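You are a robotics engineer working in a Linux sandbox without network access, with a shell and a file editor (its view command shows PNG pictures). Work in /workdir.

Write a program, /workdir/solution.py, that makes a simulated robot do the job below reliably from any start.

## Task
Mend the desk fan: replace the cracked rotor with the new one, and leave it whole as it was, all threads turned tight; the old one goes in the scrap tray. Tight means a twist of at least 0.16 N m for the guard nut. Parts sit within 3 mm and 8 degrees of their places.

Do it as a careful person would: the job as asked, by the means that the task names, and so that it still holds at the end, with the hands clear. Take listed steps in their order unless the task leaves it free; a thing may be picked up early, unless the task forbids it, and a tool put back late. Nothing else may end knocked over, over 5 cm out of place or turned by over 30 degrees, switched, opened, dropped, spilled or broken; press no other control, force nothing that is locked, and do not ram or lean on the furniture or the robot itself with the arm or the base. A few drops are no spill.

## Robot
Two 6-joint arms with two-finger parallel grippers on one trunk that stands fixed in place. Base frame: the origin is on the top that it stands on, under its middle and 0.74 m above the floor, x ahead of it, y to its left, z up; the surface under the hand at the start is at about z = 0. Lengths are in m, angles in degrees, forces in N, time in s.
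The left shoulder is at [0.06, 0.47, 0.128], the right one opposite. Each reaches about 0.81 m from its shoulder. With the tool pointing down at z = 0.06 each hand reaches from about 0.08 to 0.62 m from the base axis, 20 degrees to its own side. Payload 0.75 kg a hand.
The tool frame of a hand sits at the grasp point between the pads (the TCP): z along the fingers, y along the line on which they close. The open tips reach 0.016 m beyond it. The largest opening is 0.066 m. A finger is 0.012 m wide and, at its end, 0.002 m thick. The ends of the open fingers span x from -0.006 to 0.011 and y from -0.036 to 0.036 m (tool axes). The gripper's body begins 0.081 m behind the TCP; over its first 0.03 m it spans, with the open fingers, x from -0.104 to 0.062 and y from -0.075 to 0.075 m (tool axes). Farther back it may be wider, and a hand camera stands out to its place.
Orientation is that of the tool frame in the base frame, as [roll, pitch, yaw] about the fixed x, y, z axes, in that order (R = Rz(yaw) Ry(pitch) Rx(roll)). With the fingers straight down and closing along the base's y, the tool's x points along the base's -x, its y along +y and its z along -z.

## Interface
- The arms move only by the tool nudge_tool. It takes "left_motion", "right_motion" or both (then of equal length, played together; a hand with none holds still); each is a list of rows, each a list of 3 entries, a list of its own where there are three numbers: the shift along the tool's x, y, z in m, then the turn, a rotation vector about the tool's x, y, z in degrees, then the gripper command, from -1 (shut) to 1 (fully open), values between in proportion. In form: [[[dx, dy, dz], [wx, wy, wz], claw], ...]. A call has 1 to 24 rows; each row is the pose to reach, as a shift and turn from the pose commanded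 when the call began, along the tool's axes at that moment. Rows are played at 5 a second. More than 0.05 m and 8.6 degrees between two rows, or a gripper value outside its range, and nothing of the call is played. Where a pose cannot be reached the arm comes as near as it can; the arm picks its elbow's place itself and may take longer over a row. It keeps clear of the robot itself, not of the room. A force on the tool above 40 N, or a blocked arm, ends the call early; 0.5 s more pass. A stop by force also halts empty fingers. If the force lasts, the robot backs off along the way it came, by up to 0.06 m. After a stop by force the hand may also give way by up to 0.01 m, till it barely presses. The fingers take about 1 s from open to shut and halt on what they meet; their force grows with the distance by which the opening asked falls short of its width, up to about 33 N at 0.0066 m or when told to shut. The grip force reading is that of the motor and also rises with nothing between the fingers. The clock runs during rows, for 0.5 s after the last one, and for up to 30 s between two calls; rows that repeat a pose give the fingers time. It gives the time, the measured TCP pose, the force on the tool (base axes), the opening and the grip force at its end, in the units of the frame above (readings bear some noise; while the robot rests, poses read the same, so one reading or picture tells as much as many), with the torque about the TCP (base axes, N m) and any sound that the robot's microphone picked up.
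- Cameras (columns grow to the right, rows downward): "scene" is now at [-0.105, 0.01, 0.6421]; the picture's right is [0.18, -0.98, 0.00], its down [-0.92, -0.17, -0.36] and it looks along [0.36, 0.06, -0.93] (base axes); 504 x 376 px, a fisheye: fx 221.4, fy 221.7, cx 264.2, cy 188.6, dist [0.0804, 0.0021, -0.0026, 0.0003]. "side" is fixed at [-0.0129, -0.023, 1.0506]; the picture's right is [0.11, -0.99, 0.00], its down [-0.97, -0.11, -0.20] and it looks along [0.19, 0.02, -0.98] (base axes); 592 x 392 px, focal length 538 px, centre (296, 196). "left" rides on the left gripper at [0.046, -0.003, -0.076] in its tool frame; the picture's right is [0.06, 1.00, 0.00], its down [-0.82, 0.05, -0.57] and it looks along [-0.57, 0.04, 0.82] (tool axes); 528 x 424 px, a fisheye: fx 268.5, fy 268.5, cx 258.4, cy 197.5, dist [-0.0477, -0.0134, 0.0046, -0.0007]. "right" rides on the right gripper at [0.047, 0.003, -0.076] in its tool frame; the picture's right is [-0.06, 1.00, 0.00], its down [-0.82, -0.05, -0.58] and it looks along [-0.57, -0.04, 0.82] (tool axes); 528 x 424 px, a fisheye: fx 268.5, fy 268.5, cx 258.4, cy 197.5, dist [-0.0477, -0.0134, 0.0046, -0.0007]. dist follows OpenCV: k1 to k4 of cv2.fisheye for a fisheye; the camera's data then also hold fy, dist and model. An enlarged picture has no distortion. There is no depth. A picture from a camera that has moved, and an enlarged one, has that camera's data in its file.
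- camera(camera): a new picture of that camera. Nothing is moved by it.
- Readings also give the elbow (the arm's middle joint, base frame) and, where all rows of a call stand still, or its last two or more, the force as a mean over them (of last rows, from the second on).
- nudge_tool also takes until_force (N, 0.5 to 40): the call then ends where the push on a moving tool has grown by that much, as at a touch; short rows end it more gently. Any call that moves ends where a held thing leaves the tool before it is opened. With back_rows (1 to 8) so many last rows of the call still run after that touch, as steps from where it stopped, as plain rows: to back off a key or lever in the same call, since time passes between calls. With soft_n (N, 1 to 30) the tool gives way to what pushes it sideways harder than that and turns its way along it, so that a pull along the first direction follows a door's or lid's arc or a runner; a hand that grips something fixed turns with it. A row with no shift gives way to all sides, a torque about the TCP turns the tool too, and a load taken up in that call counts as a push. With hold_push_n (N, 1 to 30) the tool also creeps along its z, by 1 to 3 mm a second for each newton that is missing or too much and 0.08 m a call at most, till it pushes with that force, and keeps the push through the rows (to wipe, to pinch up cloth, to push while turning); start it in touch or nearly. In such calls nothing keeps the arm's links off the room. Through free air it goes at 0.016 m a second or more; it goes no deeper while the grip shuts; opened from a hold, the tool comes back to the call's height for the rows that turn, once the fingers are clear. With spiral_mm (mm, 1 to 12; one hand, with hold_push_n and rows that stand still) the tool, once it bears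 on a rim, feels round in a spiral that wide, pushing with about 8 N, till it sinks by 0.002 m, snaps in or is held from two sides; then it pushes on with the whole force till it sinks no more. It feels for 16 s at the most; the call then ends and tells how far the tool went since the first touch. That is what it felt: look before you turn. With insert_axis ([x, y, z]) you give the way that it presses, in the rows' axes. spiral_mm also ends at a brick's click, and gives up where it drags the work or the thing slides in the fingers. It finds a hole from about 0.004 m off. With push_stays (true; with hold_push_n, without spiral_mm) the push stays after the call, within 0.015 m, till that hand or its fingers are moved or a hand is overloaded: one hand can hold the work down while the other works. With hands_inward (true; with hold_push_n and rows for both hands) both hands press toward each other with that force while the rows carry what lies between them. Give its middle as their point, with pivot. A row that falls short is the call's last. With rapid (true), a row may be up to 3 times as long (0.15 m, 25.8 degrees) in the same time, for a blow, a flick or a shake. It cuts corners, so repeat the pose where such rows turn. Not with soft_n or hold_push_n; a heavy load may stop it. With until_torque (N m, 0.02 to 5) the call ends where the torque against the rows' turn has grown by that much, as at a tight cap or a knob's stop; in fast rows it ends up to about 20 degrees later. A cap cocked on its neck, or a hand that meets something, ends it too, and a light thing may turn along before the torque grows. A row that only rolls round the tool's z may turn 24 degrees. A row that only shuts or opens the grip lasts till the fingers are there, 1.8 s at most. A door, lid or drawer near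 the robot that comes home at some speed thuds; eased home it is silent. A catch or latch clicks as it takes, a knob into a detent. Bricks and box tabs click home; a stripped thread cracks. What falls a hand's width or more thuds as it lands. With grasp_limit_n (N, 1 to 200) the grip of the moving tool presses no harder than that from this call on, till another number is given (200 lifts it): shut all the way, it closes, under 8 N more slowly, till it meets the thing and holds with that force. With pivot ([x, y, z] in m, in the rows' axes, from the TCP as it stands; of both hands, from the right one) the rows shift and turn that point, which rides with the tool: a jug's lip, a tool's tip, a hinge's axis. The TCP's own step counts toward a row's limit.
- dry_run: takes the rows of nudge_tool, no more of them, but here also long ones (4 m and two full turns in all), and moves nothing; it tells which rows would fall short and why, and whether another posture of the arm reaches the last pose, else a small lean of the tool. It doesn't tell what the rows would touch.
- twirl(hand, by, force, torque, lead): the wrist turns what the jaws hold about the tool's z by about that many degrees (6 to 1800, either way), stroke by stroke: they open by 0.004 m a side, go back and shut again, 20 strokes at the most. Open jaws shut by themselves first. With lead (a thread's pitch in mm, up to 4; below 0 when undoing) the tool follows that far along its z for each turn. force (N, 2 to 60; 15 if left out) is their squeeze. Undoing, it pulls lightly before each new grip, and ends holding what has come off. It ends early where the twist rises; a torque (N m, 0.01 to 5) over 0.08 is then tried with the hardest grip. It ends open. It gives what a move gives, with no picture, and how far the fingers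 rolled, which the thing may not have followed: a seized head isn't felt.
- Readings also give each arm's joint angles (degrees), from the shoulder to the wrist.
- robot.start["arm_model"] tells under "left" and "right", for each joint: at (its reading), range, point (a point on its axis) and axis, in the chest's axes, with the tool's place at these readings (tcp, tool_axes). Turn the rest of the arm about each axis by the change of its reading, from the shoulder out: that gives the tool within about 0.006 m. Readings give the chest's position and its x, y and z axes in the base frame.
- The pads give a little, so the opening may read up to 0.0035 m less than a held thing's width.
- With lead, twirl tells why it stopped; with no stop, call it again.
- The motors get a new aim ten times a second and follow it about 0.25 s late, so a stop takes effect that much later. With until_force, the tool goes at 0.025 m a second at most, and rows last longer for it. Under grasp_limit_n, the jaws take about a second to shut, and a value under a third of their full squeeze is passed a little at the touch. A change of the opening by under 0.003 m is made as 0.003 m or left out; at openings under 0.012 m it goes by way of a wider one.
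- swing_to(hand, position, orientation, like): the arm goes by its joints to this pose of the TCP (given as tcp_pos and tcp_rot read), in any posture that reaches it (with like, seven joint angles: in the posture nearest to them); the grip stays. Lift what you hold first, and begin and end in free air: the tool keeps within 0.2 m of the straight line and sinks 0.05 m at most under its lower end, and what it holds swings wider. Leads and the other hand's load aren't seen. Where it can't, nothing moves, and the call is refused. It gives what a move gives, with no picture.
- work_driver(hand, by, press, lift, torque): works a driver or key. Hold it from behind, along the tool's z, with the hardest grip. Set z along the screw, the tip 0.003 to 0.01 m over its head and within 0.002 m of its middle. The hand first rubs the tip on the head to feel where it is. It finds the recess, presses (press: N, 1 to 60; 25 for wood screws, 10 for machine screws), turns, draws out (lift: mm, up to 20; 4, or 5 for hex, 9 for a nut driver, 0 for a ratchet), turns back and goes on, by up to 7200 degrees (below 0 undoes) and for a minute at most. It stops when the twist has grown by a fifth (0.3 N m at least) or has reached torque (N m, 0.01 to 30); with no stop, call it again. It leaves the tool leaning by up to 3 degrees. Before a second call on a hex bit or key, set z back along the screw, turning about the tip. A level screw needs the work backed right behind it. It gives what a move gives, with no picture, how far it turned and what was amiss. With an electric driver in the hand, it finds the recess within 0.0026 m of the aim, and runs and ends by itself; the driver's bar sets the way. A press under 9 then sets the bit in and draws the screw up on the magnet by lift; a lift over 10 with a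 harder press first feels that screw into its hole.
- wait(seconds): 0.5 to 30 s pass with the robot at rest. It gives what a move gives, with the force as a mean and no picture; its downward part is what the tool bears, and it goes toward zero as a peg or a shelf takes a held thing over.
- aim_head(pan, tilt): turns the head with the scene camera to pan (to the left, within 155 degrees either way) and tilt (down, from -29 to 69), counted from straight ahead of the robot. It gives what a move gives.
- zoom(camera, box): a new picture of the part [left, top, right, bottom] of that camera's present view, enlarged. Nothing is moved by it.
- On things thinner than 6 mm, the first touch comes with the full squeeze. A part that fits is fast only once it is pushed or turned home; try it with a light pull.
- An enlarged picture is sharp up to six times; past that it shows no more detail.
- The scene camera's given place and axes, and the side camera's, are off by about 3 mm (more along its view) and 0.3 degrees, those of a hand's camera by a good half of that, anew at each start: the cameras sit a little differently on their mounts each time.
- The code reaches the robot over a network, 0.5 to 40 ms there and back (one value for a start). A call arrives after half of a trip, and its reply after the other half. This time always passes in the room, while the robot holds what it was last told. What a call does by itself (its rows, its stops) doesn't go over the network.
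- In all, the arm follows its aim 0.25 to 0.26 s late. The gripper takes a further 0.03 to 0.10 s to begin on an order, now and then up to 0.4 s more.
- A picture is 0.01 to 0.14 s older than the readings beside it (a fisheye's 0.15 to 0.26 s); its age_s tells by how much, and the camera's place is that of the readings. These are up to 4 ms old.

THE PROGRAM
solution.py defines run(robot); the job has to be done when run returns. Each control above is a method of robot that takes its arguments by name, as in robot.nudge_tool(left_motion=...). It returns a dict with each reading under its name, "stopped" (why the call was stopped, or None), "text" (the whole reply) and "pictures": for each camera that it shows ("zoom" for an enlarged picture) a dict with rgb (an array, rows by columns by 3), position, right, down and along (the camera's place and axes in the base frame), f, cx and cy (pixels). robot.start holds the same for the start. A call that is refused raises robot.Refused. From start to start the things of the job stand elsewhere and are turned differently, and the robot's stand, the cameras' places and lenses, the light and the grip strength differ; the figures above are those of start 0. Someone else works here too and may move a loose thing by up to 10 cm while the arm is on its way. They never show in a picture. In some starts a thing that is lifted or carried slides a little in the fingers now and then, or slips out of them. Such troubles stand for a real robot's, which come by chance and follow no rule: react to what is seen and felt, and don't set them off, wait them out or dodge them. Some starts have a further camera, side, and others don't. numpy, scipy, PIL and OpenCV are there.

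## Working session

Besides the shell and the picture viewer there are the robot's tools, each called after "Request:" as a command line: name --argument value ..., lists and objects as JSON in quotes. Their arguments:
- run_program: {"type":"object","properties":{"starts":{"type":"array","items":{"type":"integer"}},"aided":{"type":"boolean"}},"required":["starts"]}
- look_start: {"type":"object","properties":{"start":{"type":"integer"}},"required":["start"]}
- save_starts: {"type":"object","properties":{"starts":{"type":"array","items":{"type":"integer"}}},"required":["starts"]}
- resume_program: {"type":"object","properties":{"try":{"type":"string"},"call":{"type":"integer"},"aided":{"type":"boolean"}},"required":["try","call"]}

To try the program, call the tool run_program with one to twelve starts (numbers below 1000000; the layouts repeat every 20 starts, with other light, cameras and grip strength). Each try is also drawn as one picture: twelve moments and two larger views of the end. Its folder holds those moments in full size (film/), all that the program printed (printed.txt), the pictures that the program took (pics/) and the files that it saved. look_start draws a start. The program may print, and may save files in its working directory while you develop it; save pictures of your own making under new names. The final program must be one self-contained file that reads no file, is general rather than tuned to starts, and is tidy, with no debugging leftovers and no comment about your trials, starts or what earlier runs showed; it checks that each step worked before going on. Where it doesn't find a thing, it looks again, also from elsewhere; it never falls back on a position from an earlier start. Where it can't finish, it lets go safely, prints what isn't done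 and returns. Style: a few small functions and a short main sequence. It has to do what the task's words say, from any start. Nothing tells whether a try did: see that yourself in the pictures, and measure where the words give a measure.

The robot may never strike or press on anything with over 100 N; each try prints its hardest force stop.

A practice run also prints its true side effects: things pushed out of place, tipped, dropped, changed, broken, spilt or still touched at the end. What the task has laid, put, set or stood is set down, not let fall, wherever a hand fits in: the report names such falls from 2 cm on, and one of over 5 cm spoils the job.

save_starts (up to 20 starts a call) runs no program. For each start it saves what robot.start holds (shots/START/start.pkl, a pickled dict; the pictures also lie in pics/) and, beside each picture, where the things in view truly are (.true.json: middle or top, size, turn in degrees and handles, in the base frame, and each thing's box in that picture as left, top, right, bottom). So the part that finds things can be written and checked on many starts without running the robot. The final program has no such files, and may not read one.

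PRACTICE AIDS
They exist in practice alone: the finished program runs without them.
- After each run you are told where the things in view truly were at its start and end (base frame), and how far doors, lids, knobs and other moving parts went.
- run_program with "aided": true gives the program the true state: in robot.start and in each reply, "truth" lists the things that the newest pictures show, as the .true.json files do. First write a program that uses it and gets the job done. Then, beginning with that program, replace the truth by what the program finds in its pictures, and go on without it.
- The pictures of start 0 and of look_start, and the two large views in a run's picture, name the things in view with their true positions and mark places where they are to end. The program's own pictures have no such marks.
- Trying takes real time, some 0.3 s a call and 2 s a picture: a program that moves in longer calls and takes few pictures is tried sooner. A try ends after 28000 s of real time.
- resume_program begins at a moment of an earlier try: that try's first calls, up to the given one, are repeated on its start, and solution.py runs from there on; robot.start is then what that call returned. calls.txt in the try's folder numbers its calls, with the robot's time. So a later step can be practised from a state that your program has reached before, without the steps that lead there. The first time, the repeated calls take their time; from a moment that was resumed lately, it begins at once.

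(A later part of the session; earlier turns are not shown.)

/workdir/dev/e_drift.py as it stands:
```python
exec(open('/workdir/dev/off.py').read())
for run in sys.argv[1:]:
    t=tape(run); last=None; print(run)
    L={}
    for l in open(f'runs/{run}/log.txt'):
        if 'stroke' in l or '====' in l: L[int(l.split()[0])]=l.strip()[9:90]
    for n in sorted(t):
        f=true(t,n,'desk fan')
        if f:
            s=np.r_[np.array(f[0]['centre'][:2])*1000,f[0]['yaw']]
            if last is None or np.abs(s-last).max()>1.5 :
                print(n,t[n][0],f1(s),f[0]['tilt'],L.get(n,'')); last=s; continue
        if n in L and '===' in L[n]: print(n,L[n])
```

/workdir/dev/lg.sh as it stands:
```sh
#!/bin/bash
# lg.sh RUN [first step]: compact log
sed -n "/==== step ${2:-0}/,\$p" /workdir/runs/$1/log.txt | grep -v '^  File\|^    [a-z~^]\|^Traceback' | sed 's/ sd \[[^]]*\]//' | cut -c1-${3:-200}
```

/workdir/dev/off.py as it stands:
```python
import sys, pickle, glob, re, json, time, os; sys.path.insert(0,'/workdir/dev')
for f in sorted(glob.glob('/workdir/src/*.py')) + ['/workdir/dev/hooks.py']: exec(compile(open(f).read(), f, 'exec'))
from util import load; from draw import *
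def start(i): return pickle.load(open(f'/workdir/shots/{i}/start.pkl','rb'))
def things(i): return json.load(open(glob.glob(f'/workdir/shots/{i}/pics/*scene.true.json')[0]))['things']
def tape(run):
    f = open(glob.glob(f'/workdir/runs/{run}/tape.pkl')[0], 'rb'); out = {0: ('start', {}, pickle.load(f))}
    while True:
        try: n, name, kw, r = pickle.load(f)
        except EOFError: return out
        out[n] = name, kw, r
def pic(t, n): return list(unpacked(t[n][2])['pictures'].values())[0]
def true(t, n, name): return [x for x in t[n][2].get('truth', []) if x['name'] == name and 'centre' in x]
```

Request:
run_program --starts '[4,7,9,10]' --aided true

```text
start 4: the program ran to its end; ended at 468 s after 293 calls; force stops 0; side effects: none; picture: runs/044_start4/film.png
truly, at the start (base frame, m): desk fan middle [0.343, -0.041, 0.053], turned -76.0 degrees; fan guard middle [0.343, -0.041, 0.104], turned -76.0 degrees; new rotor middle [0.203, -0.321, 0.014], turned -124.0 degrees; guard nut middle [0.322, 0.046, 0.106], turned -76.0 degrees; guard nut middle [0.364, -0.129, 0.106], turned -76.0 degrees; cracked rotor middle [0.342, -0.043, 0.078], turned -76.0 degrees; scrap tray top [0.194, 0.219, 0.004], turned -109.0 degrees; scrap tray middle [0.194, 0.219, 0.015], turned -109.0 degrees; leaflet middle [0.587, -0.12, 0.133], turned -93.0 degrees
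truly, at the end (base frame, m): desk fan middle [0.271, -0.211, 0.053], turned -163.0 degrees; fan guard middle [0.27, -0.211, 0.104], turned -163.0 degrees; new rotor middle [0.203, -0.321, 0.014], turned -124.0 degrees; guard nut middle [0.357, -0.184, 0.107], turned -163.0 degrees; guard nut middle [0.348, -0.363, 0.008], turned 11.0 degrees; cracked rotor middle [0.268, -0.21, 0.078], turned -163.0 degrees; scrap tray top [0.194, 0.219, 0.004], turned -109.0 degrees; scrap tray middle [0.194, 0.219, 0.015], turned -109.0 degrees; leaflet middle [0.587, -0.12, 0.133], turned -93.0 degrees
Trouble in taking the left nut off: the left hand is blocked
Trouble in taking the left nut off: the left fingers hold 0.0000 m, not 0.0246 m
Trouble in taking the left nut off: the left fingers hold 0.0000 m, not 0.0246 m
Trouble in taking the left nut off: the left fingers hold 0.0000 m, not 0.0246 m
Trouble in taking the left nut off: the left hand is blocked
Not done: taking the left nut off, taking the guard off, scrapping the cracked rotor, fitting the new rotor, fitting the guard, doing up the right nut, doing up the left nut

start 7: the program ran to its end; ended at 430 s after 263 calls; force stops 0; side effects: none; picture: runs/044_start7/film.png
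truly, at the start (base frame, m): desk fan middle [0.301, -0.021, 0.053], turned -90.0 degrees; fan guard middle [0.301, -0.021, 0.104], turned -90.0 degrees; new rotor middle [0.3, -0.237, 0.014], turned -80.0 degrees; guard nut middle [0.301, 0.069, 0.106], turned -90.0 degrees; guard nut middle [0.3, -0.111, 0.106], turned -90.0 degrees; cracked rotor middle [0.299, -0.023, 0.078], turned -90.0 degrees; scrap tray top [0.286, 0.254, 0.004], turned -111.0 degrees; leaflet middle [0.511, -0.151, 0.133], turned -88.0 degrees; scrap tray middle [0.286, 0.254, 0.015], turned -111.0 degrees
truly, at the end (base frame, m): desk fan middle [0.307, -0.028, 0.053], turned -94.0 degrees; fan guard middle [0.307, -0.028, 0.104], turned -94.0 degrees; new rotor middle [0.3, -0.237, 0.014], turned -80.0 degrees; guard nut middle [0.141, 0.125, 0.008], turned -82.0 degrees; guard nut middle [0.347, -0.503, 0.008], turned -136.0 degrees; cracked rotor middle [0.305, -0.029, 0.078], turned -94.0 degrees; scrap tray top [0.286, 0.254, 0.004], turned -111.0 degrees; scrap tray middle [0.286, 0.254, 0.015], turned -111.0 degrees; leaflet middle [0.511, -0.151, 0.133], turned -88.0 degrees
Trouble in taking the right nut off: the nut is still on its thread
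Trouble in taking the left nut off: the nut is still on its thread

start 9: the program ran to its end; ended at 421 s after 260 calls; force stops 0; side effects: none; picture: runs/044_start9/film.png
truly, at the start (base frame, m): desk fan middle [0.308, -0.007, 0.053], turned -62.0 degrees; fan guard middle [0.308, -0.007, 0.104], turned -62.0 degrees; new rotor middle [0.284, -0.256, 0.014], turned -79.0 degrees; guard nut middle [0.265, 0.072, 0.106], turned -62.0 degrees; guard nut middle [0.35, -0.087, 0.106], turned -62.0 degrees; cracked rotor middle [0.307, -0.01, 0.078], turned -62.0 degrees; scrap tray top [0.227, 0.279, 0.004], turned -98.0 degrees; scrap tray middle [0.227, 0.279, 0.015], turned -98.0 degrees; leaflet middle [0.586, 0.089, 0.133], turned -96.0 degrees
truly, at the end (base frame, m): desk fan middle [0.317, -0.013, 0.053], turned -57.0 degrees; fan guard middle [0.316, -0.013, 0.104], turned -57.0 degrees; new rotor middle [0.284, -0.256, 0.014], turned -79.0 degrees; guard nut middle [0.142, 0.133, 0.008], turned -55.0 degrees; guard nut middle [0.412, -0.274, 0.008], turned -66.0 degrees; cracked rotor middle [0.316, -0.015, 0.078], turned -57.0 degrees; scrap tray top [0.227, 0.279, 0.004], turned -98.0 degrees; scrap tray middle [0.227, 0.279, 0.015], turned -98.0 degrees
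Trouble in taking the right nut off: the nut is still on its thread
Trouble in taking the left nut off: the nut is still on its thread

start 10: the program ran to its end; ended at 440 s after 268 calls; force stops 0; side effects: none; picture: runs/044_start10/film.png
truly, at the start (base frame, m): desk fan middle [0.324, 0.072, 0.053], turned -89.0 degrees; fan guard middle [0.324, 0.072, 0.104], turned -89.0 degrees; new rotor middle [0.262, -0.215, 0.014], turned -103.0 degrees; guard nut middle [0.323, 0.162, 0.106], turned -89.0 degrees; guard nut middle [0.326, -0.018, 0.106], turned -89.0 degrees; cracked rotor middle [0.323, 0.07, 0.078], turned -89.0 degrees; scrap tray top [0.272, 0.305, 0.004], turned -85.0 degrees; scrap tray middle [0.272, 0.305, 0.015], turned -85.0 degrees; leaflet middle [0.554, 0.089, 0.133], turned -87.0 degrees
truly, at the end (base frame, m): desk fan middle [0.356, 0.088, 0.053], turned -54.0 degrees; fan guard middle [0.356, 0.089, 0.104], turned -54.0 degrees; new rotor middle [0.262, -0.215, 0.014], turned -103.0 degrees; guard nut middle [0.348, 0.496, 0.008], turned 5.0 degrees; guard nut middle [0.163, -0.095, 0.008], turned -53.0 degrees; cracked rotor middle [0.356, 0.086, 0.078], turned -54.0 degrees; scrap tray top [0.272, 0.305, 0.004], turned -85.0 degrees; scrap tray middle [0.272, 0.305, 0.015], turned -85.0 degrees; leaflet middle [0.554, 0.089, 0.133], turned -87.0 degrees
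Trouble in taking the right nut off: the nut is still on its thread
Trouble in taking the left nut off: the nut is still on its thread
```

```bash
cd /workdir; for r in 7 9 10; do echo $r; grep -A1 'behind' runs/044_start$r/log.txt | cut -c1-170 | grep -v '^--'; done; python3 dev/e_drift.py 044_start10 044_start7 044_start4; dev/lg.sh 044_start4 1 170 | head -50
```

```text
7
  72  129   behind standing 0.46 hanging 0.85
  73  129     true [('k fan', [0.3, -0.037, 0.064], -98.0, 12), ('d nut', [0.294, -0.115, 0.139], -177.0, 12)]
 106  180   behind standing 0.84 hanging 0.40
 107  180     true [('k fan', [0.303, -0.032, 0.053], -94.0, 0), ('d nut', [0.297, -0.122, 0.146], 99.0, 3)]
 203  343   behind standing 0.49 hanging 0.87
 204  343     true [('k fan', [0.306, -0.017, 0.065], -91.0, 12), ('d nut', [0.309, 0.058, 0.142], -177.0, 12)]
 238  396   behind standing 0.85 hanging 0.52
 239  396     true [('k fan', [0.307, -0.028, 0.053], -94.0, 0), ('d nut', [0.314, 0.062, 0.143], 103.0, 2)]
9
  70  126   behind standing 0.60 hanging 0.78
  71  126     true [('k fan', [0.316, -0.025, 0.064], -61.0, 11), ('d nut', [0.353, -0.092, 0.139], -153.0, 11)]
 108  186   behind standing 0.69 hanging 0.52
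 109  186     true [('k fan', [0.318, -0.024, 0.053], -59.0, 0), ('d nut', [0.364, -0.101, 0.143], 126.0, 3)]
 200  332   behind standing 0.38 hanging 0.89
 201  332     true [('k fan', [0.315, -0.005, 0.065], -58.0, 12), ('d nut', [0.27, 0.058, 0.14], -152.0, 12)]
 235  387   behind standing 0.89 hanging 0.51
 236  387     true [('k fan', [0.317, -0.013, 0.053], -57.0, 0), ('d nut', [0.267, 0.063, 0.142], 125.0, 1)]
10
  76  140   behind standing 0.54 hanging 0.84
  77  140     true [('k fan', [0.324, 0.058, 0.065], -93.0, 12), ('d nut', [0.327, -0.02, 0.139], -178.0, 12)]
 113  199   behind standing 0.83 hanging 0.44
 114  199     true [('k fan', [0.327, 0.064, 0.053], -87.0, 0), ('d nut', [0.332, -0.025, 0.145], 99.0, 2)]
 209  354   behind standing 0.63 hanging 0.77
 210  354     true [('k fan', [0.346, 0.09, 0.063], -61.0, 11), ('d nut', [0.307, 0.157, 0.139], -168.0, 11)]
 243  406   behind standing 0.94 hanging 0.51
 244  406     true [('k fan', [0.356, 0.088, 0.053], -54.0, 0), ('d nut', [0.307, 0.16, 0.14], 111.0, 1)]
044_start10
0 start [324.0 72.0 -89.0] 0 
75 nudge_tool [324.0 58.0 -92.0] 12 
78 nudge_tool [326.0 65.0 -86.0] 1 
139 ==== step 1 taking the left nut off
162 nudge_tool [328.0 64.0 -85.0] 0   stroke -88 j7 -165.7 twist -0.01 [319.6 144.7 120.8] 0.0246 [-4.7  8.1  1.8]
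177 nudge_tool [332.0 67.0 -81.0] 0   stroke -332.8 j7 -165.4 twist -0.09 [316.3 147.6 123.9] 0.0244 [-8.5 10.5  3.9]
191 nudge_tool [342.0 72.0 -71.0] 0   stroke -332.60000000000014 j7 -165.6 twist -0.09 [311.0 149.8 124.0] 0.0244 [-1
199 nudge_tool [347.0 76.0 -65.0] 0   stroke -332.7000000000003 j7 -166.2 twist -0.03 [307.2 151.2 124.3] 0.0244 [-1.
206 nudge_tool [352.0 81.0 -60.0] 0   stroke -333.0000000000002 j7 -165.9 twist -0.10 [304.2 151.4 126.5] 0.0244 [-5.
207 nudge_tool [351.0 83.0 -60.0] 4 
208 nudge_tool [346.0 90.0 -61.0] 11 
211 nudge_tool [351.0 81.0 -61.0] 1 
240 nudge_tool [356.0 88.0 -54.0] 0   stroke -280 j7 -165.7 twist -0.04 [302.1 153.1 125.8] 0.0246 [-9.  10.8  1.8]
044_start7
0 start [301.0 -21.0 -90.0] 0 
32 nudge_tool [302.0 -22.0 -92.0] 0  stroke -332.4 j7 -165.6 twist -0.08 [301.5 -115.2 119.5] 0.0244 [-5.4 -9.3  4. ]
54 nudge_tool [301.0 -24.0 -92.0] 0 
62 nudge_tool [301.0 -24.0 -94.0] 0  stroke -332.70000000000005 j7 -166.0 twist -0.01 [299.9 -116.1 124.8] 0.0244 [0.
70 nudge_tool [301.0 -27.0 -95.0] 3 
71 nudge_tool [300.0 -37.0 -98.0] 12 
74 nudge_tool [303.0 -30.0 -93.0] 1 
102 nudge_tool [303.0 -32.0 -94.0] 0 
131 ==== step 1 taking the left nut off
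172 nudge_tool [306.0 -32.0 -93.0] 0   stroke -332.90000000000003 j7 -166.2 twist -0.02 [312.6 58.4 121.1] 0.0242 [-2.
200 nudge_tool [308.0 -32.0 -92.0] 0   stroke -332.79999999999995 j7 -166.3 twist -0.04 [313.6 58.4 125.7] 0.0241 [-8.
202 nudge_tool [306.0 -18.0 -91.0] 12 
205 nudge_tool [307.0 -27.0 -93.0] 0 
044_start4
0 start [343.0 -41.0 -76.0] 0 
43 nudge_tool [345.0 -42.0 -77.0] 0  stroke -332.79999999999995 j7 -165.7 twist -0.07 [367.8 -131.9 121.5] 0.0243 [-1
65 nudge_tool [345.0 -44.0 -78.0] 0  stroke -333.1999999999998 j7 -165.6 twist -0.09 [366.0 -133.5 125.1] 0.0245 [-5.
73 nudge_tool [346.0 -46.0 -79.0] 0  stroke -333.0999999999999 j7 -165.7 twist -0.04 [364.2 -136.9 125.6] 0.0247 [ -8
75 nudge_tool [349.0 -55.0 -87.0] 13 
78 nudge_tool [343.0 -180.0 -158.0] 0 
99 === step 1 taking the left nut off
118 nudge_tool [339.0 -181.0 -158.0] 0 
119 nudge_tool [331.0 -185.0 -159.0] 0 
152 nudge_tool [328.0 -186.0 -159.0] 0 
154 nudge_tool [324.0 -187.0 -158.0] 0 
155 nudge_tool [316.0 -192.0 -159.0] 0 
160 nudge_tool [315.0 -194.0 -161.0] 0 
196 nudge_tool [311.0 -197.0 -162.0] 0 
197 nudge_tool [307.0 -199.0 -162.0] 0 
198 nudge_tool [302.0 -202.0 -163.0] 0 
201 nudge_tool [301.0 -200.0 -162.0] 0 
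202 nudge_tool [301.0 -202.0 -164.0] 0 
212 nudge_tool [299.0 -198.0 -160.0] 0 
235 nudge_tool [297.0 -199.0 -161.0] 0 
236 nudge_tool [287.0 -204.0 -161.0] 0 
241 nudge_tool [285.0 -206.0 -163.0] 0 
277 nudge_tool [282.0 -206.0 -162.0] 0 
278 nudge_tool [271.0 -211.0 -163.0] 0 
  99  165 ==== step 1 taking the left nut off
 102  166   fit fan S q 0.08 n 281 d [28.6 -17.4 -1.1 -0.1 0.9 -30.2] at [375.0 -54.0 97.9] y-106 t0.9 TRUE [343.0 -180.0 53.0] y-158.0 t0
 103  166   fit fan S q 0.82 n 280 d [10.4 -5.4 -2.1 -0.3 0.2 -68.0] at [346.4 -175.4 96.9] y-158 t0.3 TRUE [343.0 -180.0 53.0] y-158.0 t0
 105  170   free ahead 0.285
 105  170   spot [123.0 -146.0 0.0] margin 0.010
 105  170   spot [192.0 1.0 0.0] margin 0.012
 109  179   fit fan l q 0.87 n 149 d [-5.2 -7.8 2.6 -1.8 0.8 0.3] at [424.7 -149.6 101.6] y-158 t2.0 TRUE [343.0 -180.0 53.0] y-158.0 t0
 109  179   tilt left [-1.6 -1.1 0.0]
 111  184   settle 2 [-0.8 -0.0 1.4 -0.0 -0.1 -0.2] bias [1.1 -0.6 11.0 -0.9 -0.7 -0.0]
 112  184   fit fan l q 0.82 n 155 d [0.0 0.0 0.4 0.1 -0.0 0.1] at [425.7 -147.4 101.6] y-158 t0.1 TRUE [343.0 -180.0 53.0] y-158.0 t0
 113  186   settle 1 [-0.8 -0.7 1.2 -0.0 0.1 -0.1] bias [0.6 -1.1 11.0 -0.9 -0.6 -0.1]
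 117  190   fit nut l q 0.98 n 44 d [-2.4 -2.1 1.3 -0.0 0.0 -0.0] at [423.9 -148.8 101.4] y-156 t0.0 TRUE [426.0 -146.0 107.0] y-158.0 t0
 123  204   settle 5 [-5.3 -0.4 -2.9 0.2 0.0 0.0] bias [-7.0 -7.0 -3.0 -0.0 0.6 -1.0]
 123  204 TROUBLE taking the left nut off the left hand is blocked
 139  223   fit fan S q 0.84 n 280 d [-12.3 -5.9 -2.5 -0.0 0.3 -0.4] at [334.1 -181.4 96.5] y-158 t0.3 TRUE [330.0 -185.0 53.0] y-159.0 t0
 141  225   free ahead 0.273
 141  225   spot [192.0 -5.0 0.0] margin 0.011
 141  225   spot [336.0 67.0 0.0] margin 0.011
 145  233   fit fan l q 0.86 n 151 d [-4.6 -5.7 2.0 -0.3 -0.1 0.1] at [413.2 -154.1 101.0] y-158 t0.3 TRUE [330.0 -185.0 53.0] y-159.0 t0
 145  233   tilt left [-1.7 -1.4 0.0]
 147  239   settle 2 [0.2 -0.8 0.4 -0.3 -0.2 0.0] bias [0.2 -1.9 9.7 -1.0 -0.5 -0.0]
 148  239   fit fan l q 0.82 n 158 d [0.1 -0.0 0.8 0.5 0.2 0.5] at [413.2 -153.8 101.8] y-158 t0.6 TRUE [330.0 -185.0 53.0] y-159.0 t0
 149  241   settle 1 [-0.7 0.4 1.3 -0.1 0.3 -0.1] bias [-0.2 -1.6 10.6 -1.0 -0.3 -0.1]
 153  244   fit nut l q 1.00 n 46 d [-3.6 -0.9 1.4 -0.0 0.0 -0.0] at [410.2 -155.3 101.8] y-158 t0.0 TRUE [412.0 -153.0 107.0] y-158.0 t0
 159  258   settle 5 [-3.8 -0.3 -2.5 0.2 0.1 0.0] bias [-7.0 -7.0 -1.7 -0.2 0.6 -0.7]
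 160  260 TROUBLE taking the left nut off the left fingers hold 0.0000 m, not 0.0246 m
 178  282   fit fan S q 0.85 n 280 d [-15.2 -9.1 -2.4 -0.1 0.3 -2.3] at [319.0 -190.5 96.6] y-161 t0.3 TRUE [315.0 -194.0 53.0] y-161.0 t0
 180  284   free ahead 0.426
 180  284   spot [93.0 -167.0 0.0] margin 0.011
 180  284   spot [192.0 1.0 0.0] margin 0.012
 184  293   fit fan l q 0.91 n 140 d [-4.8 -4.9 3.0 0.5 0.2 0.5] at [399.1 -165.8 102.0] y-160 t0.5 TRUE [315.0 -194.0 53.0] y-161.0 t0
 184  293   tilt left [-1.7 -0.9 0.0]
 189  305   settle 5 [-0.6 0.2 -0.3 0.1 -0.1 0.3] bias [-0.1 -0.9 7.9 -0.6 -0.4 0.1]
 190  305   fit fan l q 0.82 n 154 d [-0.3 -0.1 -0.3 -0.0 -0.0 -0.0] at [399.1 -166.4 101.7] y-160 t0.0 TRUE [315.0 -194.0 53.0] y-161.0 t0
 191  307   settle 1 [-0.8 -1.3 -0.9 0.0 0.3 -0.2] bias [-0.7 -1.8 7.3 -0.6 -0.2 -0.1]
 195  311   fit nut l q 0.96 n 46 d [-1.7 -3.0 1.4 -0.0 -0.0 -0.0] at [398.0 -167.7 101.5] y-159 t0.0 TRUE [400.0 -165.0 107.0] y-161.0 t0
 201  324   settle 5 [-4.0 0.2 -3.0 0.3 0.1 0.0] bias [-7.0 -4.6 -3.0 0.3 0.9 -0.7]
 202  326 TROUBLE taking the left nut off the left fingers hold 0.0000 m, not 0.0246 m
 219  347   fit fan S q 0.86 n 280 d [-15.1 -3.3 -2.5 -0.0 0.3 1.0] at [303.8 -193.8 96.5] y-160 t0.3 TRUE [299.0 -198.0 53.0] y-160.0 t0
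 221  350   free ahead 0.414
 221  350   spot [78.0 -176.0 0.0] margin 0.012
 221  350   spot [192.0 4.0 0.0] margin 0.012
 225  358   fit fan l q 0.81 n 151 d [-4.3 -5.6 2.8 -0.2 -0.0 0.3] at [384.0 -168.2 101.8] y-159 t0.2 TRUE [299.0 -198.0 53.0] y-160.0 t0
 225  358   tilt left [-1.7 -1.1 0.0]
 228  366   settle 3 [0.6 -0.4 0.7 -0.1 -0.1 0.0] bias [1.1 -1.2 9.4 -0.9 -0.4 -0.0]
 229  366   fit fan l q 0.79 n 158 d [-0.7 0.2 -0.0 0.2 0.1 0.3] at [383.3 -167.8 101.8] y-159 t0.3 TRUE [299.0 -198.0 53.0] y-160.0 t0
 230  368   settle 1 [0.0 -0.0 -0.1 0.0 0.1 0.1] bias [1.1 -1.2 9.4 -0.9 -0.3 0.1]
 234  372   fit nut l q 0.91 n 46 d [-0.9 -2.3 0.1 -0.0 0.0 -0.0] at [382.5 -170.2 101.6] y-160 t0.0 TRUE [384.0 -167.0 107.0] y-160.0 t0
 240  385   settle 5 [-2.9 -0.8 -2.3 -0.2 0.1 -0.1] bias [-7.0 -5.6 -3.0 0.0 0.7 -0.8]
 241  387 TROUBLE taking the left nut off the left fingers hold 0.0000 m, not 0.0246 m
```

```bash
cd /workdir && ls && ls src dev runs | head -150 && wc -l src/*
```

```text
bak
dev
pics
runs
shots
solution.py
src
start0
dev:
arm.py
b.sh
base.py
both.py
col.py
draw.py
e1.py
e2.py
e3.py
e_drift.py
e_flow.py
e_pairs.py
ed.py
hooks.py
last.sh
lay.py
lg.sh
mk.py
models.py
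mont.py
off.py
paths.py
pics.sh
replay.py
sum.py
t1.py
t2.py
t3.py
t4.py
t5.py
t6.py
util.py
vis.py
vis0.py
x_roll.py

runs:
002_start0
003_start1
004_start1
005_start1
006_start1
007_start3
008_start1
009_start1
010_start1
011_start1
012_start1
013_start1
014_start1
015_start1
016_start1
017_start1
018_start1
019_start1
020_start1
021_start1
022_start1
023_start1
024_start1
025_start1
026_start1
027_start1
028_start1
029_start1
030_start1
031_start1
032_start0
032_start1
032_start19
032_start5
033_start0
033_start1
033_start19
033_start5
034_start5
035_start5
036_start5
037_start0
037_start1
037_start19
037_start5
038_start0
038_start1
038_start19
038_start5
039_start0
039_start1
039_start19
039_start2
040_start0
040_start1
040_start19
040_start2
041_start10
041_start11
041_start3
041_start4
041_start6
041_start7
041_start8
041_start9
042_start4
043_start12
043_start13
043_start14
043_start15
043_start16
043_start3
043_start7
043_start8
044_start10
044_start4
044_start7
044_start9

src:
1_geometry.py
2_vision.py
3_hand.py
4_bench.py
5_steps.py
   80 src/1_geometry.py
  288 src/2_vision.py
  270 src/3_hand.py
   96 src/4_bench.py
  379 src/5_steps.py
 1113 total
```

```bash
cd /workdir && cat src/1_geometry.py src/2_vision.py
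```

```text
"""Mends a desk fan: nuts and guard off, cracked rotor to the scrap tray, new rotor on, guard and nuts back.

Poses are 4 x 4 matrices in the base frame; lengths are in m, angles in degrees. The fan's frame has its origin in
the top face of the seated guard and its x axis through the two studs. Parts are found by colour with the scene
camera and measured by fitting their outlines. The arms read a little off, so each hand measures a part again with
its own camera, close up, before it touches it.
"""
from collections import namedtuple

import cv2
import numpy as np
from numpy.linalg import inv, norm
from scipy.spatial.transform import Rotation


class Trouble(Exception):
    """A step did not work out."""


# ---------------------------------------------------------------- Poses

UP = np.array([0.0, 0.0, 1.0])


def turn(vector):
    return Rotation.from_rotvec(vector, degrees=True).as_matrix()


def turn_of(rotation):
    return Rotation.from_matrix(rotation).as_rotvec(degrees=True)


def pose(position=(0, 0, 0), rotation=np.eye(3)):
    T = np.eye(4)
    T[:3, :3], T[:3, 3] = rotation, position
    return T


def spin(yaw):
    return pose(rotation=turn(UP * yaw))


def above(T, height):
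    return pose(UP * height) @ T


def apply(T, points):
    return np.asarray(points) @ T[:3, :3].T + T[:3, 3]


def moved(T, step):
    return pose(T[:3, 3] + step[:3], turn(step[3:]) @ T[:3, :3])


def offset(T, start):
    """The shift and turn, in base axes, that lead from start to T."""
    return np.r_[T[:3, 3] - start[:3, 3], turn_of(T[:3, :3] @ start[:3, :3].T)]


def bearing(vector):
    return np.degrees(np.arctan2(vector[1], vector[0]))


def wrapped(angle, period=360):
    return (angle + period / 2) % period - period / 2


def apart(A, B):
    return norm(A[:2, 3] - B[:2, 3])


def tilt_of(T):
    return np.degrees(np.arccos(np.clip(T[2, 2], -1, 1)))


def hand_down(yaw, lean=0.0):
    """A tool that points down, with its camera opposite to yaw and leaning back to that side."""
    return spin(yaw) @ pose(rotation=turn([0, 180 - lean, 0]))


# ---------------------------------------------------------------- Pictures

def is_mat(r, g, b):
    return (g > 1.2 * r) & (g > 40) & (b < 1.13 * g) & (b > 0.75 * g)


class View:
    """A picture with its camera, white-balanced on the mat; hand is the one that carries the camera."""

    def __init__(self, picture, hand=None, gain=None):
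        self.eye = np.array(picture['position'])
        self.axes = np.array([picture['right'], picture['down'], picture['along']])
        self.focal = np.array([picture['f'], picture.get('fy', picture['f'])])
        self.centre = np.array([picture['cx'], picture['cy']])
        self.fisheye = picture['dist'] if picture.get('model') == 'fisheye' else None
        self.hand = hand
        if hand:
            self.tool, self.opening = hand.at, hand.opening
            self.eye = apply(hand.true_from_read, self.eye) + hand.at[:3, :3] @ hand.camera_error
            self.axes = self.axes @ hand.true_from_read[:3, :3].T
        rgb = picture['rgb'].astype(np.float32)
        if gain is None:
            mat = rgb[is_mat(*rgb.transpose(2, 0, 1))]
            gain = [105, 165, 160] / np.median(mat, 0) if len(mat) > 500 else np.ones(3)
        self.gain = gain
        self.rgb = (rgb * gain).astype(np.float32)
        self.size = np.array(rgb.shape[1::-1])

    def bent(self, angle):
        return angle * np.polyval([*self.fisheye[::-1], 1], angle**2)

    def pixels(self, points):
        q = (np.asarray(points) - self.eye) @ self.axes.T
        if self.fisheye is None:
            return self.centre + self.focal * q[..., :2] / np.maximum(q[..., 2:], 1e-6)
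        r = norm(q[..., :2], axis=-1, keepdims=True) + 1e-12
        return self.centre + self.focal * q[..., :2] / r * self.bent(np.arctan2(r, q[..., 2:]))

    def sample(self, pixels):
        uv = np.asarray(pixels, np.float32)
        return cv2.remap(self.rgb, uv[..., 0], uv[..., 1], cv2.INTER_LINEAR, borderMode=cv2.BORDER_REPLICATE)

    def shows(self, points):
        """Which points are in the picture and not behind the fingers."""
        uv = self.pixels(points)
        inside = np.all((uv > 4) & (uv < self.size - 5), -1)
        if not self.hand:
            return inside
        if self.fisheye is not None:
            inside &= norm(uv - self.centre, axis=-1) < 0.93 * self.focal[0]
        eye = apply(inv(self.tool), self.eye)
        ray = apply(inv(self.tool), points) - eye
        slope = ray / np.maximum(-ray[..., :1], 1e-6)
        front, back = eye + slope * (eye[0] - 0.006), eye + slope * (eye[0] + 0.009)
        outside = np.maximum(np.abs(front[..., 1]) - self.opening / 2, 0)
        finger = (np.abs(back[..., 1]) > self.opening / 2 - 0.002) & (front[..., 2] < np.maximum(0.025 - 0.8 * outside, -0.005))
        return inside & ~finger & (front[..., 2] > -0.062)


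CELL = 0.003
TABLE = np.stack(np.meshgrid(np.arange(-0.12, 0.68, CELL), np.arange(-0.56, 0.56, CELL), [0.0], indexing='ij'), -1)[:, :, 0]


def distances(point):
    return norm(TABLE[..., :2] - point[:2], axis=-1)


def plan_view(view, colour, level):
    """Where that colour is seen on a level plane, as a mask over TABLE."""
    points = TABLE + UP * level
    return (colour(*view.sample(view.pixels(points)).transpose(2, 0, 1)) & view.shows(points)).astype(np.uint8)


def patches(view, part):
    """The middles of the clearest patches that have the part's colour and about its size."""
    mask, width = plan_view(view, part.colour, part.level).astype(np.float32), part.size / CELL
    score = cv2.GaussianBlur(mask, (0, 0), width / 3) - cv2.GaussianBlur(mask, (0, 0), width / 1.5)
    peaks = (score == cv2.dilate(score, np.ones((int(width) | 1,) * 2))) & (score > 0.07)
    return TABLE[peaks][np.argsort(-score[peaks])[:6], :2]


# ---------------------------------------------------------------- Outlines of the parts
# An outline is a table of edge points: position, tangent, outward direction and the colour step across the edge.

GREY, YELLOW, BLUE = np.array([0.6, 0, -1]) / 45, np.array([1, 0, -1]) / 80, np.array([0, -1, 1]) / 35
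PALE, BRIGHT, DARK = np.array([1, 1, 0]) / 100, np.array([0.3, 0.3, 0.4]) / 50, np.array([0, -1, 0]) / 70
RED = np.array([1, -1, 0]) / 40
STUD = 0.09


def edge_table(points, tangents, outward, colour):
    return np.hstack([points, *(np.broadcast_to(c, points.shape) for c in (tangents, outward, colour))])


def circle(radius, z, colour, count, side=1):
    a = (np.arange(count) + 0.5) * 2 * np.pi / count
    outward = np.stack([np.cos(a), np.sin(a), 0 * a], 1)
    return edge_table(outward * radius + UP * z, np.cross(UP, outward), side * outward, colour)


def line(a, b, outward, colour, count):
    a, along = np.array(a), np.subtract(b, a)
    return edge_table(a + np.outer((np.arange(count) + 0.5) / count, along), along / norm(along), outward, colour)


def facing(edges, eye):
    return np.sum(edges[:, 6:9] * (eye - edges[:, :3]), 1) > 0


def slab(edges, thickness, eye, bevel=0.0):
    """The silhouette of a plate with these top edges: of a side that faces the eye, the lower edge shows."""
    edges = edges.copy()
    edges[:, 2] -= np.where(facing(edges, eye), thickness - bevel, bevel)
    side = np.cross(edges[:, 3:6], eye - edges[:, :3])
    side *= np.sign(np.sum(side * edges[:, 6:9], 1, keepdims=True)) / norm(side, axis=1, keepdims=True)
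    edges[:, :3] += bevel * (side - edges[:, 6:9])
    return edges


def lugs(z, colour):
    ends = [line((0.1022 * s, -0.01, z), (0.1022 * s, 0.01, z), (s, 0, 0), colour, 7) for s in (-1, 1)]
    sides = [line((0.081 * s, 0.0119 * t, z), (0.1 * s, 0.0119 * t, z), (0, t, 0), colour, 7) for s in (-1, 1) for t in (-1, 1)]
    return np.vstack(ends + sides)


def nut_edges(eye):
    return slab(circle(0.01305, 0.015, YELLOW, 48), 0.01, eye)


def guard_edges(eye):
    rim = circle(0.075, 0, GREY, 120)
    return slab(np.vstack([rim[np.abs(rim[:, 1]) > 0.016], circle(0.0704, 0, GREY, 100, -1), lugs(0, GREY)]), 0.004, eye)


def housing_edges(eye):
    rim, inner = circle(0.0753, -0.004, BLUE, 120), circle(0.0716, -0.004, BRIGHT, 100, -1)
    rim[facing(rim, eye), 9:] = BRIGHT
    return np.vstack([rim[np.abs(rim[:, 1]) > 0.016], inner[facing(inner, eye)], slab(lugs(-0.004, BLUE), 0.008, eye, 0.0015)])


def blade_edges():
    """The three blades' borders, from knots of radius (mm), angle and height (mm)."""
    knots = np.array([(20, -27.6, 0.6), (34, -28.7, 0.6), (48, -27, 0.7), (61.5, -21.4, 0.9), (64.4, 12, 6),
                      (64.3, 43, 10.1), (57.3, 73.3, 13.8), (45, 62.5, 13.3), (33, 54.4, 13.3), (20, 48.2, 13)])
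    borders = []
    for first, t in ((0, np.linspace(0.2, 0.85, 9)), (3, np.linspace(0.15, 0.97, 22)), (6, np.linspace(0.05, 0.75, 9))):
        curve = np.polyfit(np.linspace(0, 1, 4), knots[first:first + 4], 3)[::-1]
        r, a, z = np.polynomial.polynomial.polyval([t, t + 0.001], curve)
        for b in np.radians([a, a + 120, a + 240]):
            p, q = np.stack([r * np.cos(b), r * np.sin(b), z], -1) / 1000
            along = (q - p) / norm(q - p, axis=1, keepdims=True)
            borders.append(edge_table(p, along, np.cross(along, UP), PALE))
    return np.vstack(borders)


def tray_edges(eye):
    sides = [(turn(UP * a)[:, 0], turn(UP * a)[:, 1]) for a in (0, 90, 180, 270)]
    rim = [line(0.088 * n - 0.07 * t + 0.03 * UP, 0.088 * n + 0.07 * t + 0.03 * UP, n, RED, 20) for n, t in sides]
    return slab(np.vstack(rim), 0.03, eye)


def hidden(edges, eye, disc, radius):
    """Which edge points lie behind a disc with that pose."""
    a, b = apply(inv(disc), eye), apply(inv(disc), edges[:, :3])
    return (norm(a + (b - a) * a[2] / (a[2] - b[:, 2:]), axis=1) < radius) & (b[:, 2] < 0)


def rotor_edges(eye):
    return BLADES[~hidden(BLADES, eye, pose(UP * 0.028), 0.019)]


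BLADES = blade_edges()
FINGERS = np.vstack([line(np.multiply(a, (1, s, 1)), np.multiply(b, (1, s, 1)), np.multiply(outward, (1, s, 1)), DARK, count)
                     for s in (-1, 1) for a, b, outward, count in (
                         ((-0.0013, 0.033, 0.0135), (-0.0111, 0.033, -0.043), (0, -1, 0), 14),
                         ((0.0, 0.033, 0.0163), (0.007, 0.033, 0.0163), (0, -1, 0), 5),
                         ((0.0096, 0.0352, 0.014), (0.017, 0.043, -0.016), (1, 0, 0), 12))])

# A part shows in a plan view as a patch of some colour, level and size, whose middle is within slack of its own.
# period is that of its symmetry (0 if round), rest the height of its origin when it stands on the mat, grip the
# height of the TCP over that origin, and width what the fingers read on it.
Part = namedtuple('Part', 'name edges colour level size slack period rest grip width', defaults=(0.0, 0.0, 0.0))
NUT = Part('nut', nut_edges, lambda r, g, b: (r > b + 55) & (g > b + 40) & (b < 0.6 * r),
           0.012, 0.026, 0.012, 0, 0.0, 0.0225, 0.0246)
GUARD = Part('guard', guard_edges, lambda r, g, b: (g < 140) & (g < r + 42) & (r < g + 15) & (b < g + 15),
             0.006, 0.15, 0.02, 180, 0.004, 0.020, 0.0344)
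NEW_ROTOR = Part('new rotor', rotor_edges, lambda r, g, b: (r > 165) & (np.abs(r - b) < 35),
                 0.01, 0.125, 0.02, 120, 0.0, 0.0335, 0.0324)
OLD_ROTOR = NEW_ROTOR._replace(name='cracked rotor', colour=lambda r, g, b: (r > b + 30) & (g > b + 15) & (b > 0.5 * r))
HOUSING = Part('fan', housing_edges, lambda r, g, b: (b > g + 15) | (g < r + 42) & (r < g + 35) & (b < 160),
               0.08, 0.17, 0.035, 180, 0.099)
COVERED_FAN = HOUSING._replace(edges=guard_edges)
TRAY = Part('scrap tray', tray_edges, lambda r, g, b: r > g + 50, 0.02, 0.2, 0.025, 90)


def behind(part, disc, radius):
    """The part without the edges that a disc hides; disc is its pose in the part's frame."""
    def edges(eye):
        table = part.edges(eye)
        return table[~hidden(table, eye, disc, radius)]
    return part._replace(edges=edges)


def about(part, x):
    """The part with its origin moved to the stud at x."""
    stud = np.r_[x, np.zeros(11)]
    return part._replace(edges=lambda eye: part.edges(eye + stud[:3]) - stud)


def with_nut(part, x):
    """The part with a nut on the stud at x."""
    rest, nut = behind(part, pose((x, 0, 0.01)), 0.017), about(NUT, -x)
    return part._replace(edges=lambda eye: np.vstack([rest.edges(eye), nut.edges(eye)]))


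# ---------------------------------------------------------------- Fitting outlines to a picture

FAIR, GOOD = 0.42, 0.55  # the share of an outline that has to fit: where the part is expected, and where it is sought


def seen_edges(view, T, outline):
    """The visible edge points, with their pixels and their outward normals in the picture."""
    edges = outline(apply(inv(T), view.eye))
    edges = edges[view.shows(apply(T, edges[:, :3]))]
    uv, along, out = (view.pixels(apply(T, edges[:, :3] + 1e-4 * d)) for d in (0, edges[:, 3:6], edges[:, 6:9]))
    normals = (along - uv)[:, ::-1] * [1, -1] / (norm(along - uv, axis=1, keepdims=True) + 1e-12)
    return edges, uv, normals * np.sign(np.sum(normals * (out - uv), 1, keepdims=True))


def nearest_steps(view, uv, normals, colours, reach):
    """How far along each normal the expected colour step lies (px), and how strong it is."""
    steps = np.arange(-reach - 1.5, reach + 1.6, 0.5)
    across, along = uv[:, None] + normals[:, None] * steps[:, None], (normals[:, ::-1] * [1, -1])[:, None]
    profile = np.einsum('ijk,ik->ij', sum(view.sample(across + s * along) for s in (-1, 0, 1)) / 3, colours)
    drop, steps = profile[:, :-4] - profile[:, 4:], steps[2:-2]
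    peak = (drop[:, 1:-1] >= drop[:, :-2]) & (drop[:, 1:-1] > drop[:, 2:])
    best = 1 + np.argmax(np.minimum(drop[:, 1:-1], 1.5) * peak * (1 - 0.4 * (steps[1:-1] / reach)**2), 1)
    rows = np.arange(len(uv))
    a, b, c = (drop[rows, best + i] for i in (-1, 0, 1))
    return steps[best] + 0.25 * (a - c) / np.minimum(a - 2 * b + c, -1e-6), b * peak[rows, best - 1]


def refine(view, T, outline, spread, prior, reaches=(8, 6, 4, 3, 2, 2)):
    """The pose near T whose outline fits best, held to prior within spread, and which of its edge points fit."""
    trust = 1 / np.asarray(spread)**2
    for reach in reaches:
        edges, uv, normals = seen_edges(view, T, outline)
        if len(edges) < 12:
            return T, np.zeros(1)
        shift, strength = nearest_steps(view, uv, normals, edges[:, 9:], reach)
        J = np.stack([np.sum((view.pixels(apply(moved(T, step), edges[:, :3])) - uv) * normals, 1) / step.sum()
                      for step in np.diag([1e-4] * 3 + [0.05] * 3)], 1)
        x = np.zeros(6)
        for scale in np.geomspace(reach, max(0.5, reach / 4), 6):
            weight = np.clip(2 * strength - 0.3, 0, 1) / (1 + ((shift - J @ x) / scale)**2)**2
            x = np.linalg.solve(J.T * weight @ J + np.diag(trust), J.T * weight @ shift - trust * offset(T, prior))
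        T = moved(T, x)
    DEBUG.update(uv=uv, n=normals, shift=shift, miss=shift - J @ x, strength=strength, edges=edges, sd=np.sqrt(np.diag(inv(J.T * weight @ J + np.diag(trust)))))  #DEV
    return T, (np.abs(shift - J @ x) < 1) & (strength > 0.25)


def best_shift(view, T, outline, span):
    """The level shift of T, up to span, that lays its outline best on the picture: (score, pose)."""
    edges, _, normals = seen_edges(view, T, outline)
    if len(edges) < 12:
        return -1.0, T
    every = 1 + len(edges) // 120
    edges, normals = edges[::every], normals[::every]
    steps = np.linspace(-span, span, 1 + 2 * int(np.ceil(span * view.focal[0] / (3 * norm(T[:3, 3] - view.eye)))))
    shifts = np.stack(np.meshgrid(steps, steps, [0.0]), -1).reshape(-1, 3)
    uv = view.pixels(apply(T, edges[:, :3]) + shifts[:, None])
    contrast = np.einsum('ijk,jk->ij', view.sample(uv - 2 * normals) - view.sample(uv + 2 * normals), edges[:, 9:])
    scores = np.clip(contrast, -0.5, 1).sum(1) * every
    return scores.max(), pose(shifts[scores.argmax()]) @ T


def fit(view, part, guess, span, yaw_span=0, rise=0.006, tilt=3.0):
    """The part's pose within about span, yaw_span, rise and tilt of guess, and the quality of the fit (0 to 1)."""
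    yaws = np.arange(-yaw_span, yaw_span + 1, 6) if part.period else [0]
    spread, fits = [span, span, rise] + ([tilt, tilt, 4] if part.period else [0.1] * 3), []
    for z in np.linspace(-rise, rise, 3 if rise < 0.008 else 7):
        starts = sorted((best_shift(view, above(guess, z) @ spin(yaw), part.edges, span) for yaw in yaws), key=lambda s: -s[0])
        fits += [refine(view, T, part.edges, spread, pose(guess[:3, 3], T[:3, :3])) for _, T in starts[:2]]
    log_fit(view, part, guess, fits, spread)  #DEV
    T, fitting = max(fits, key=lambda found: found[1].sum())
    return T, fitting.mean()
```

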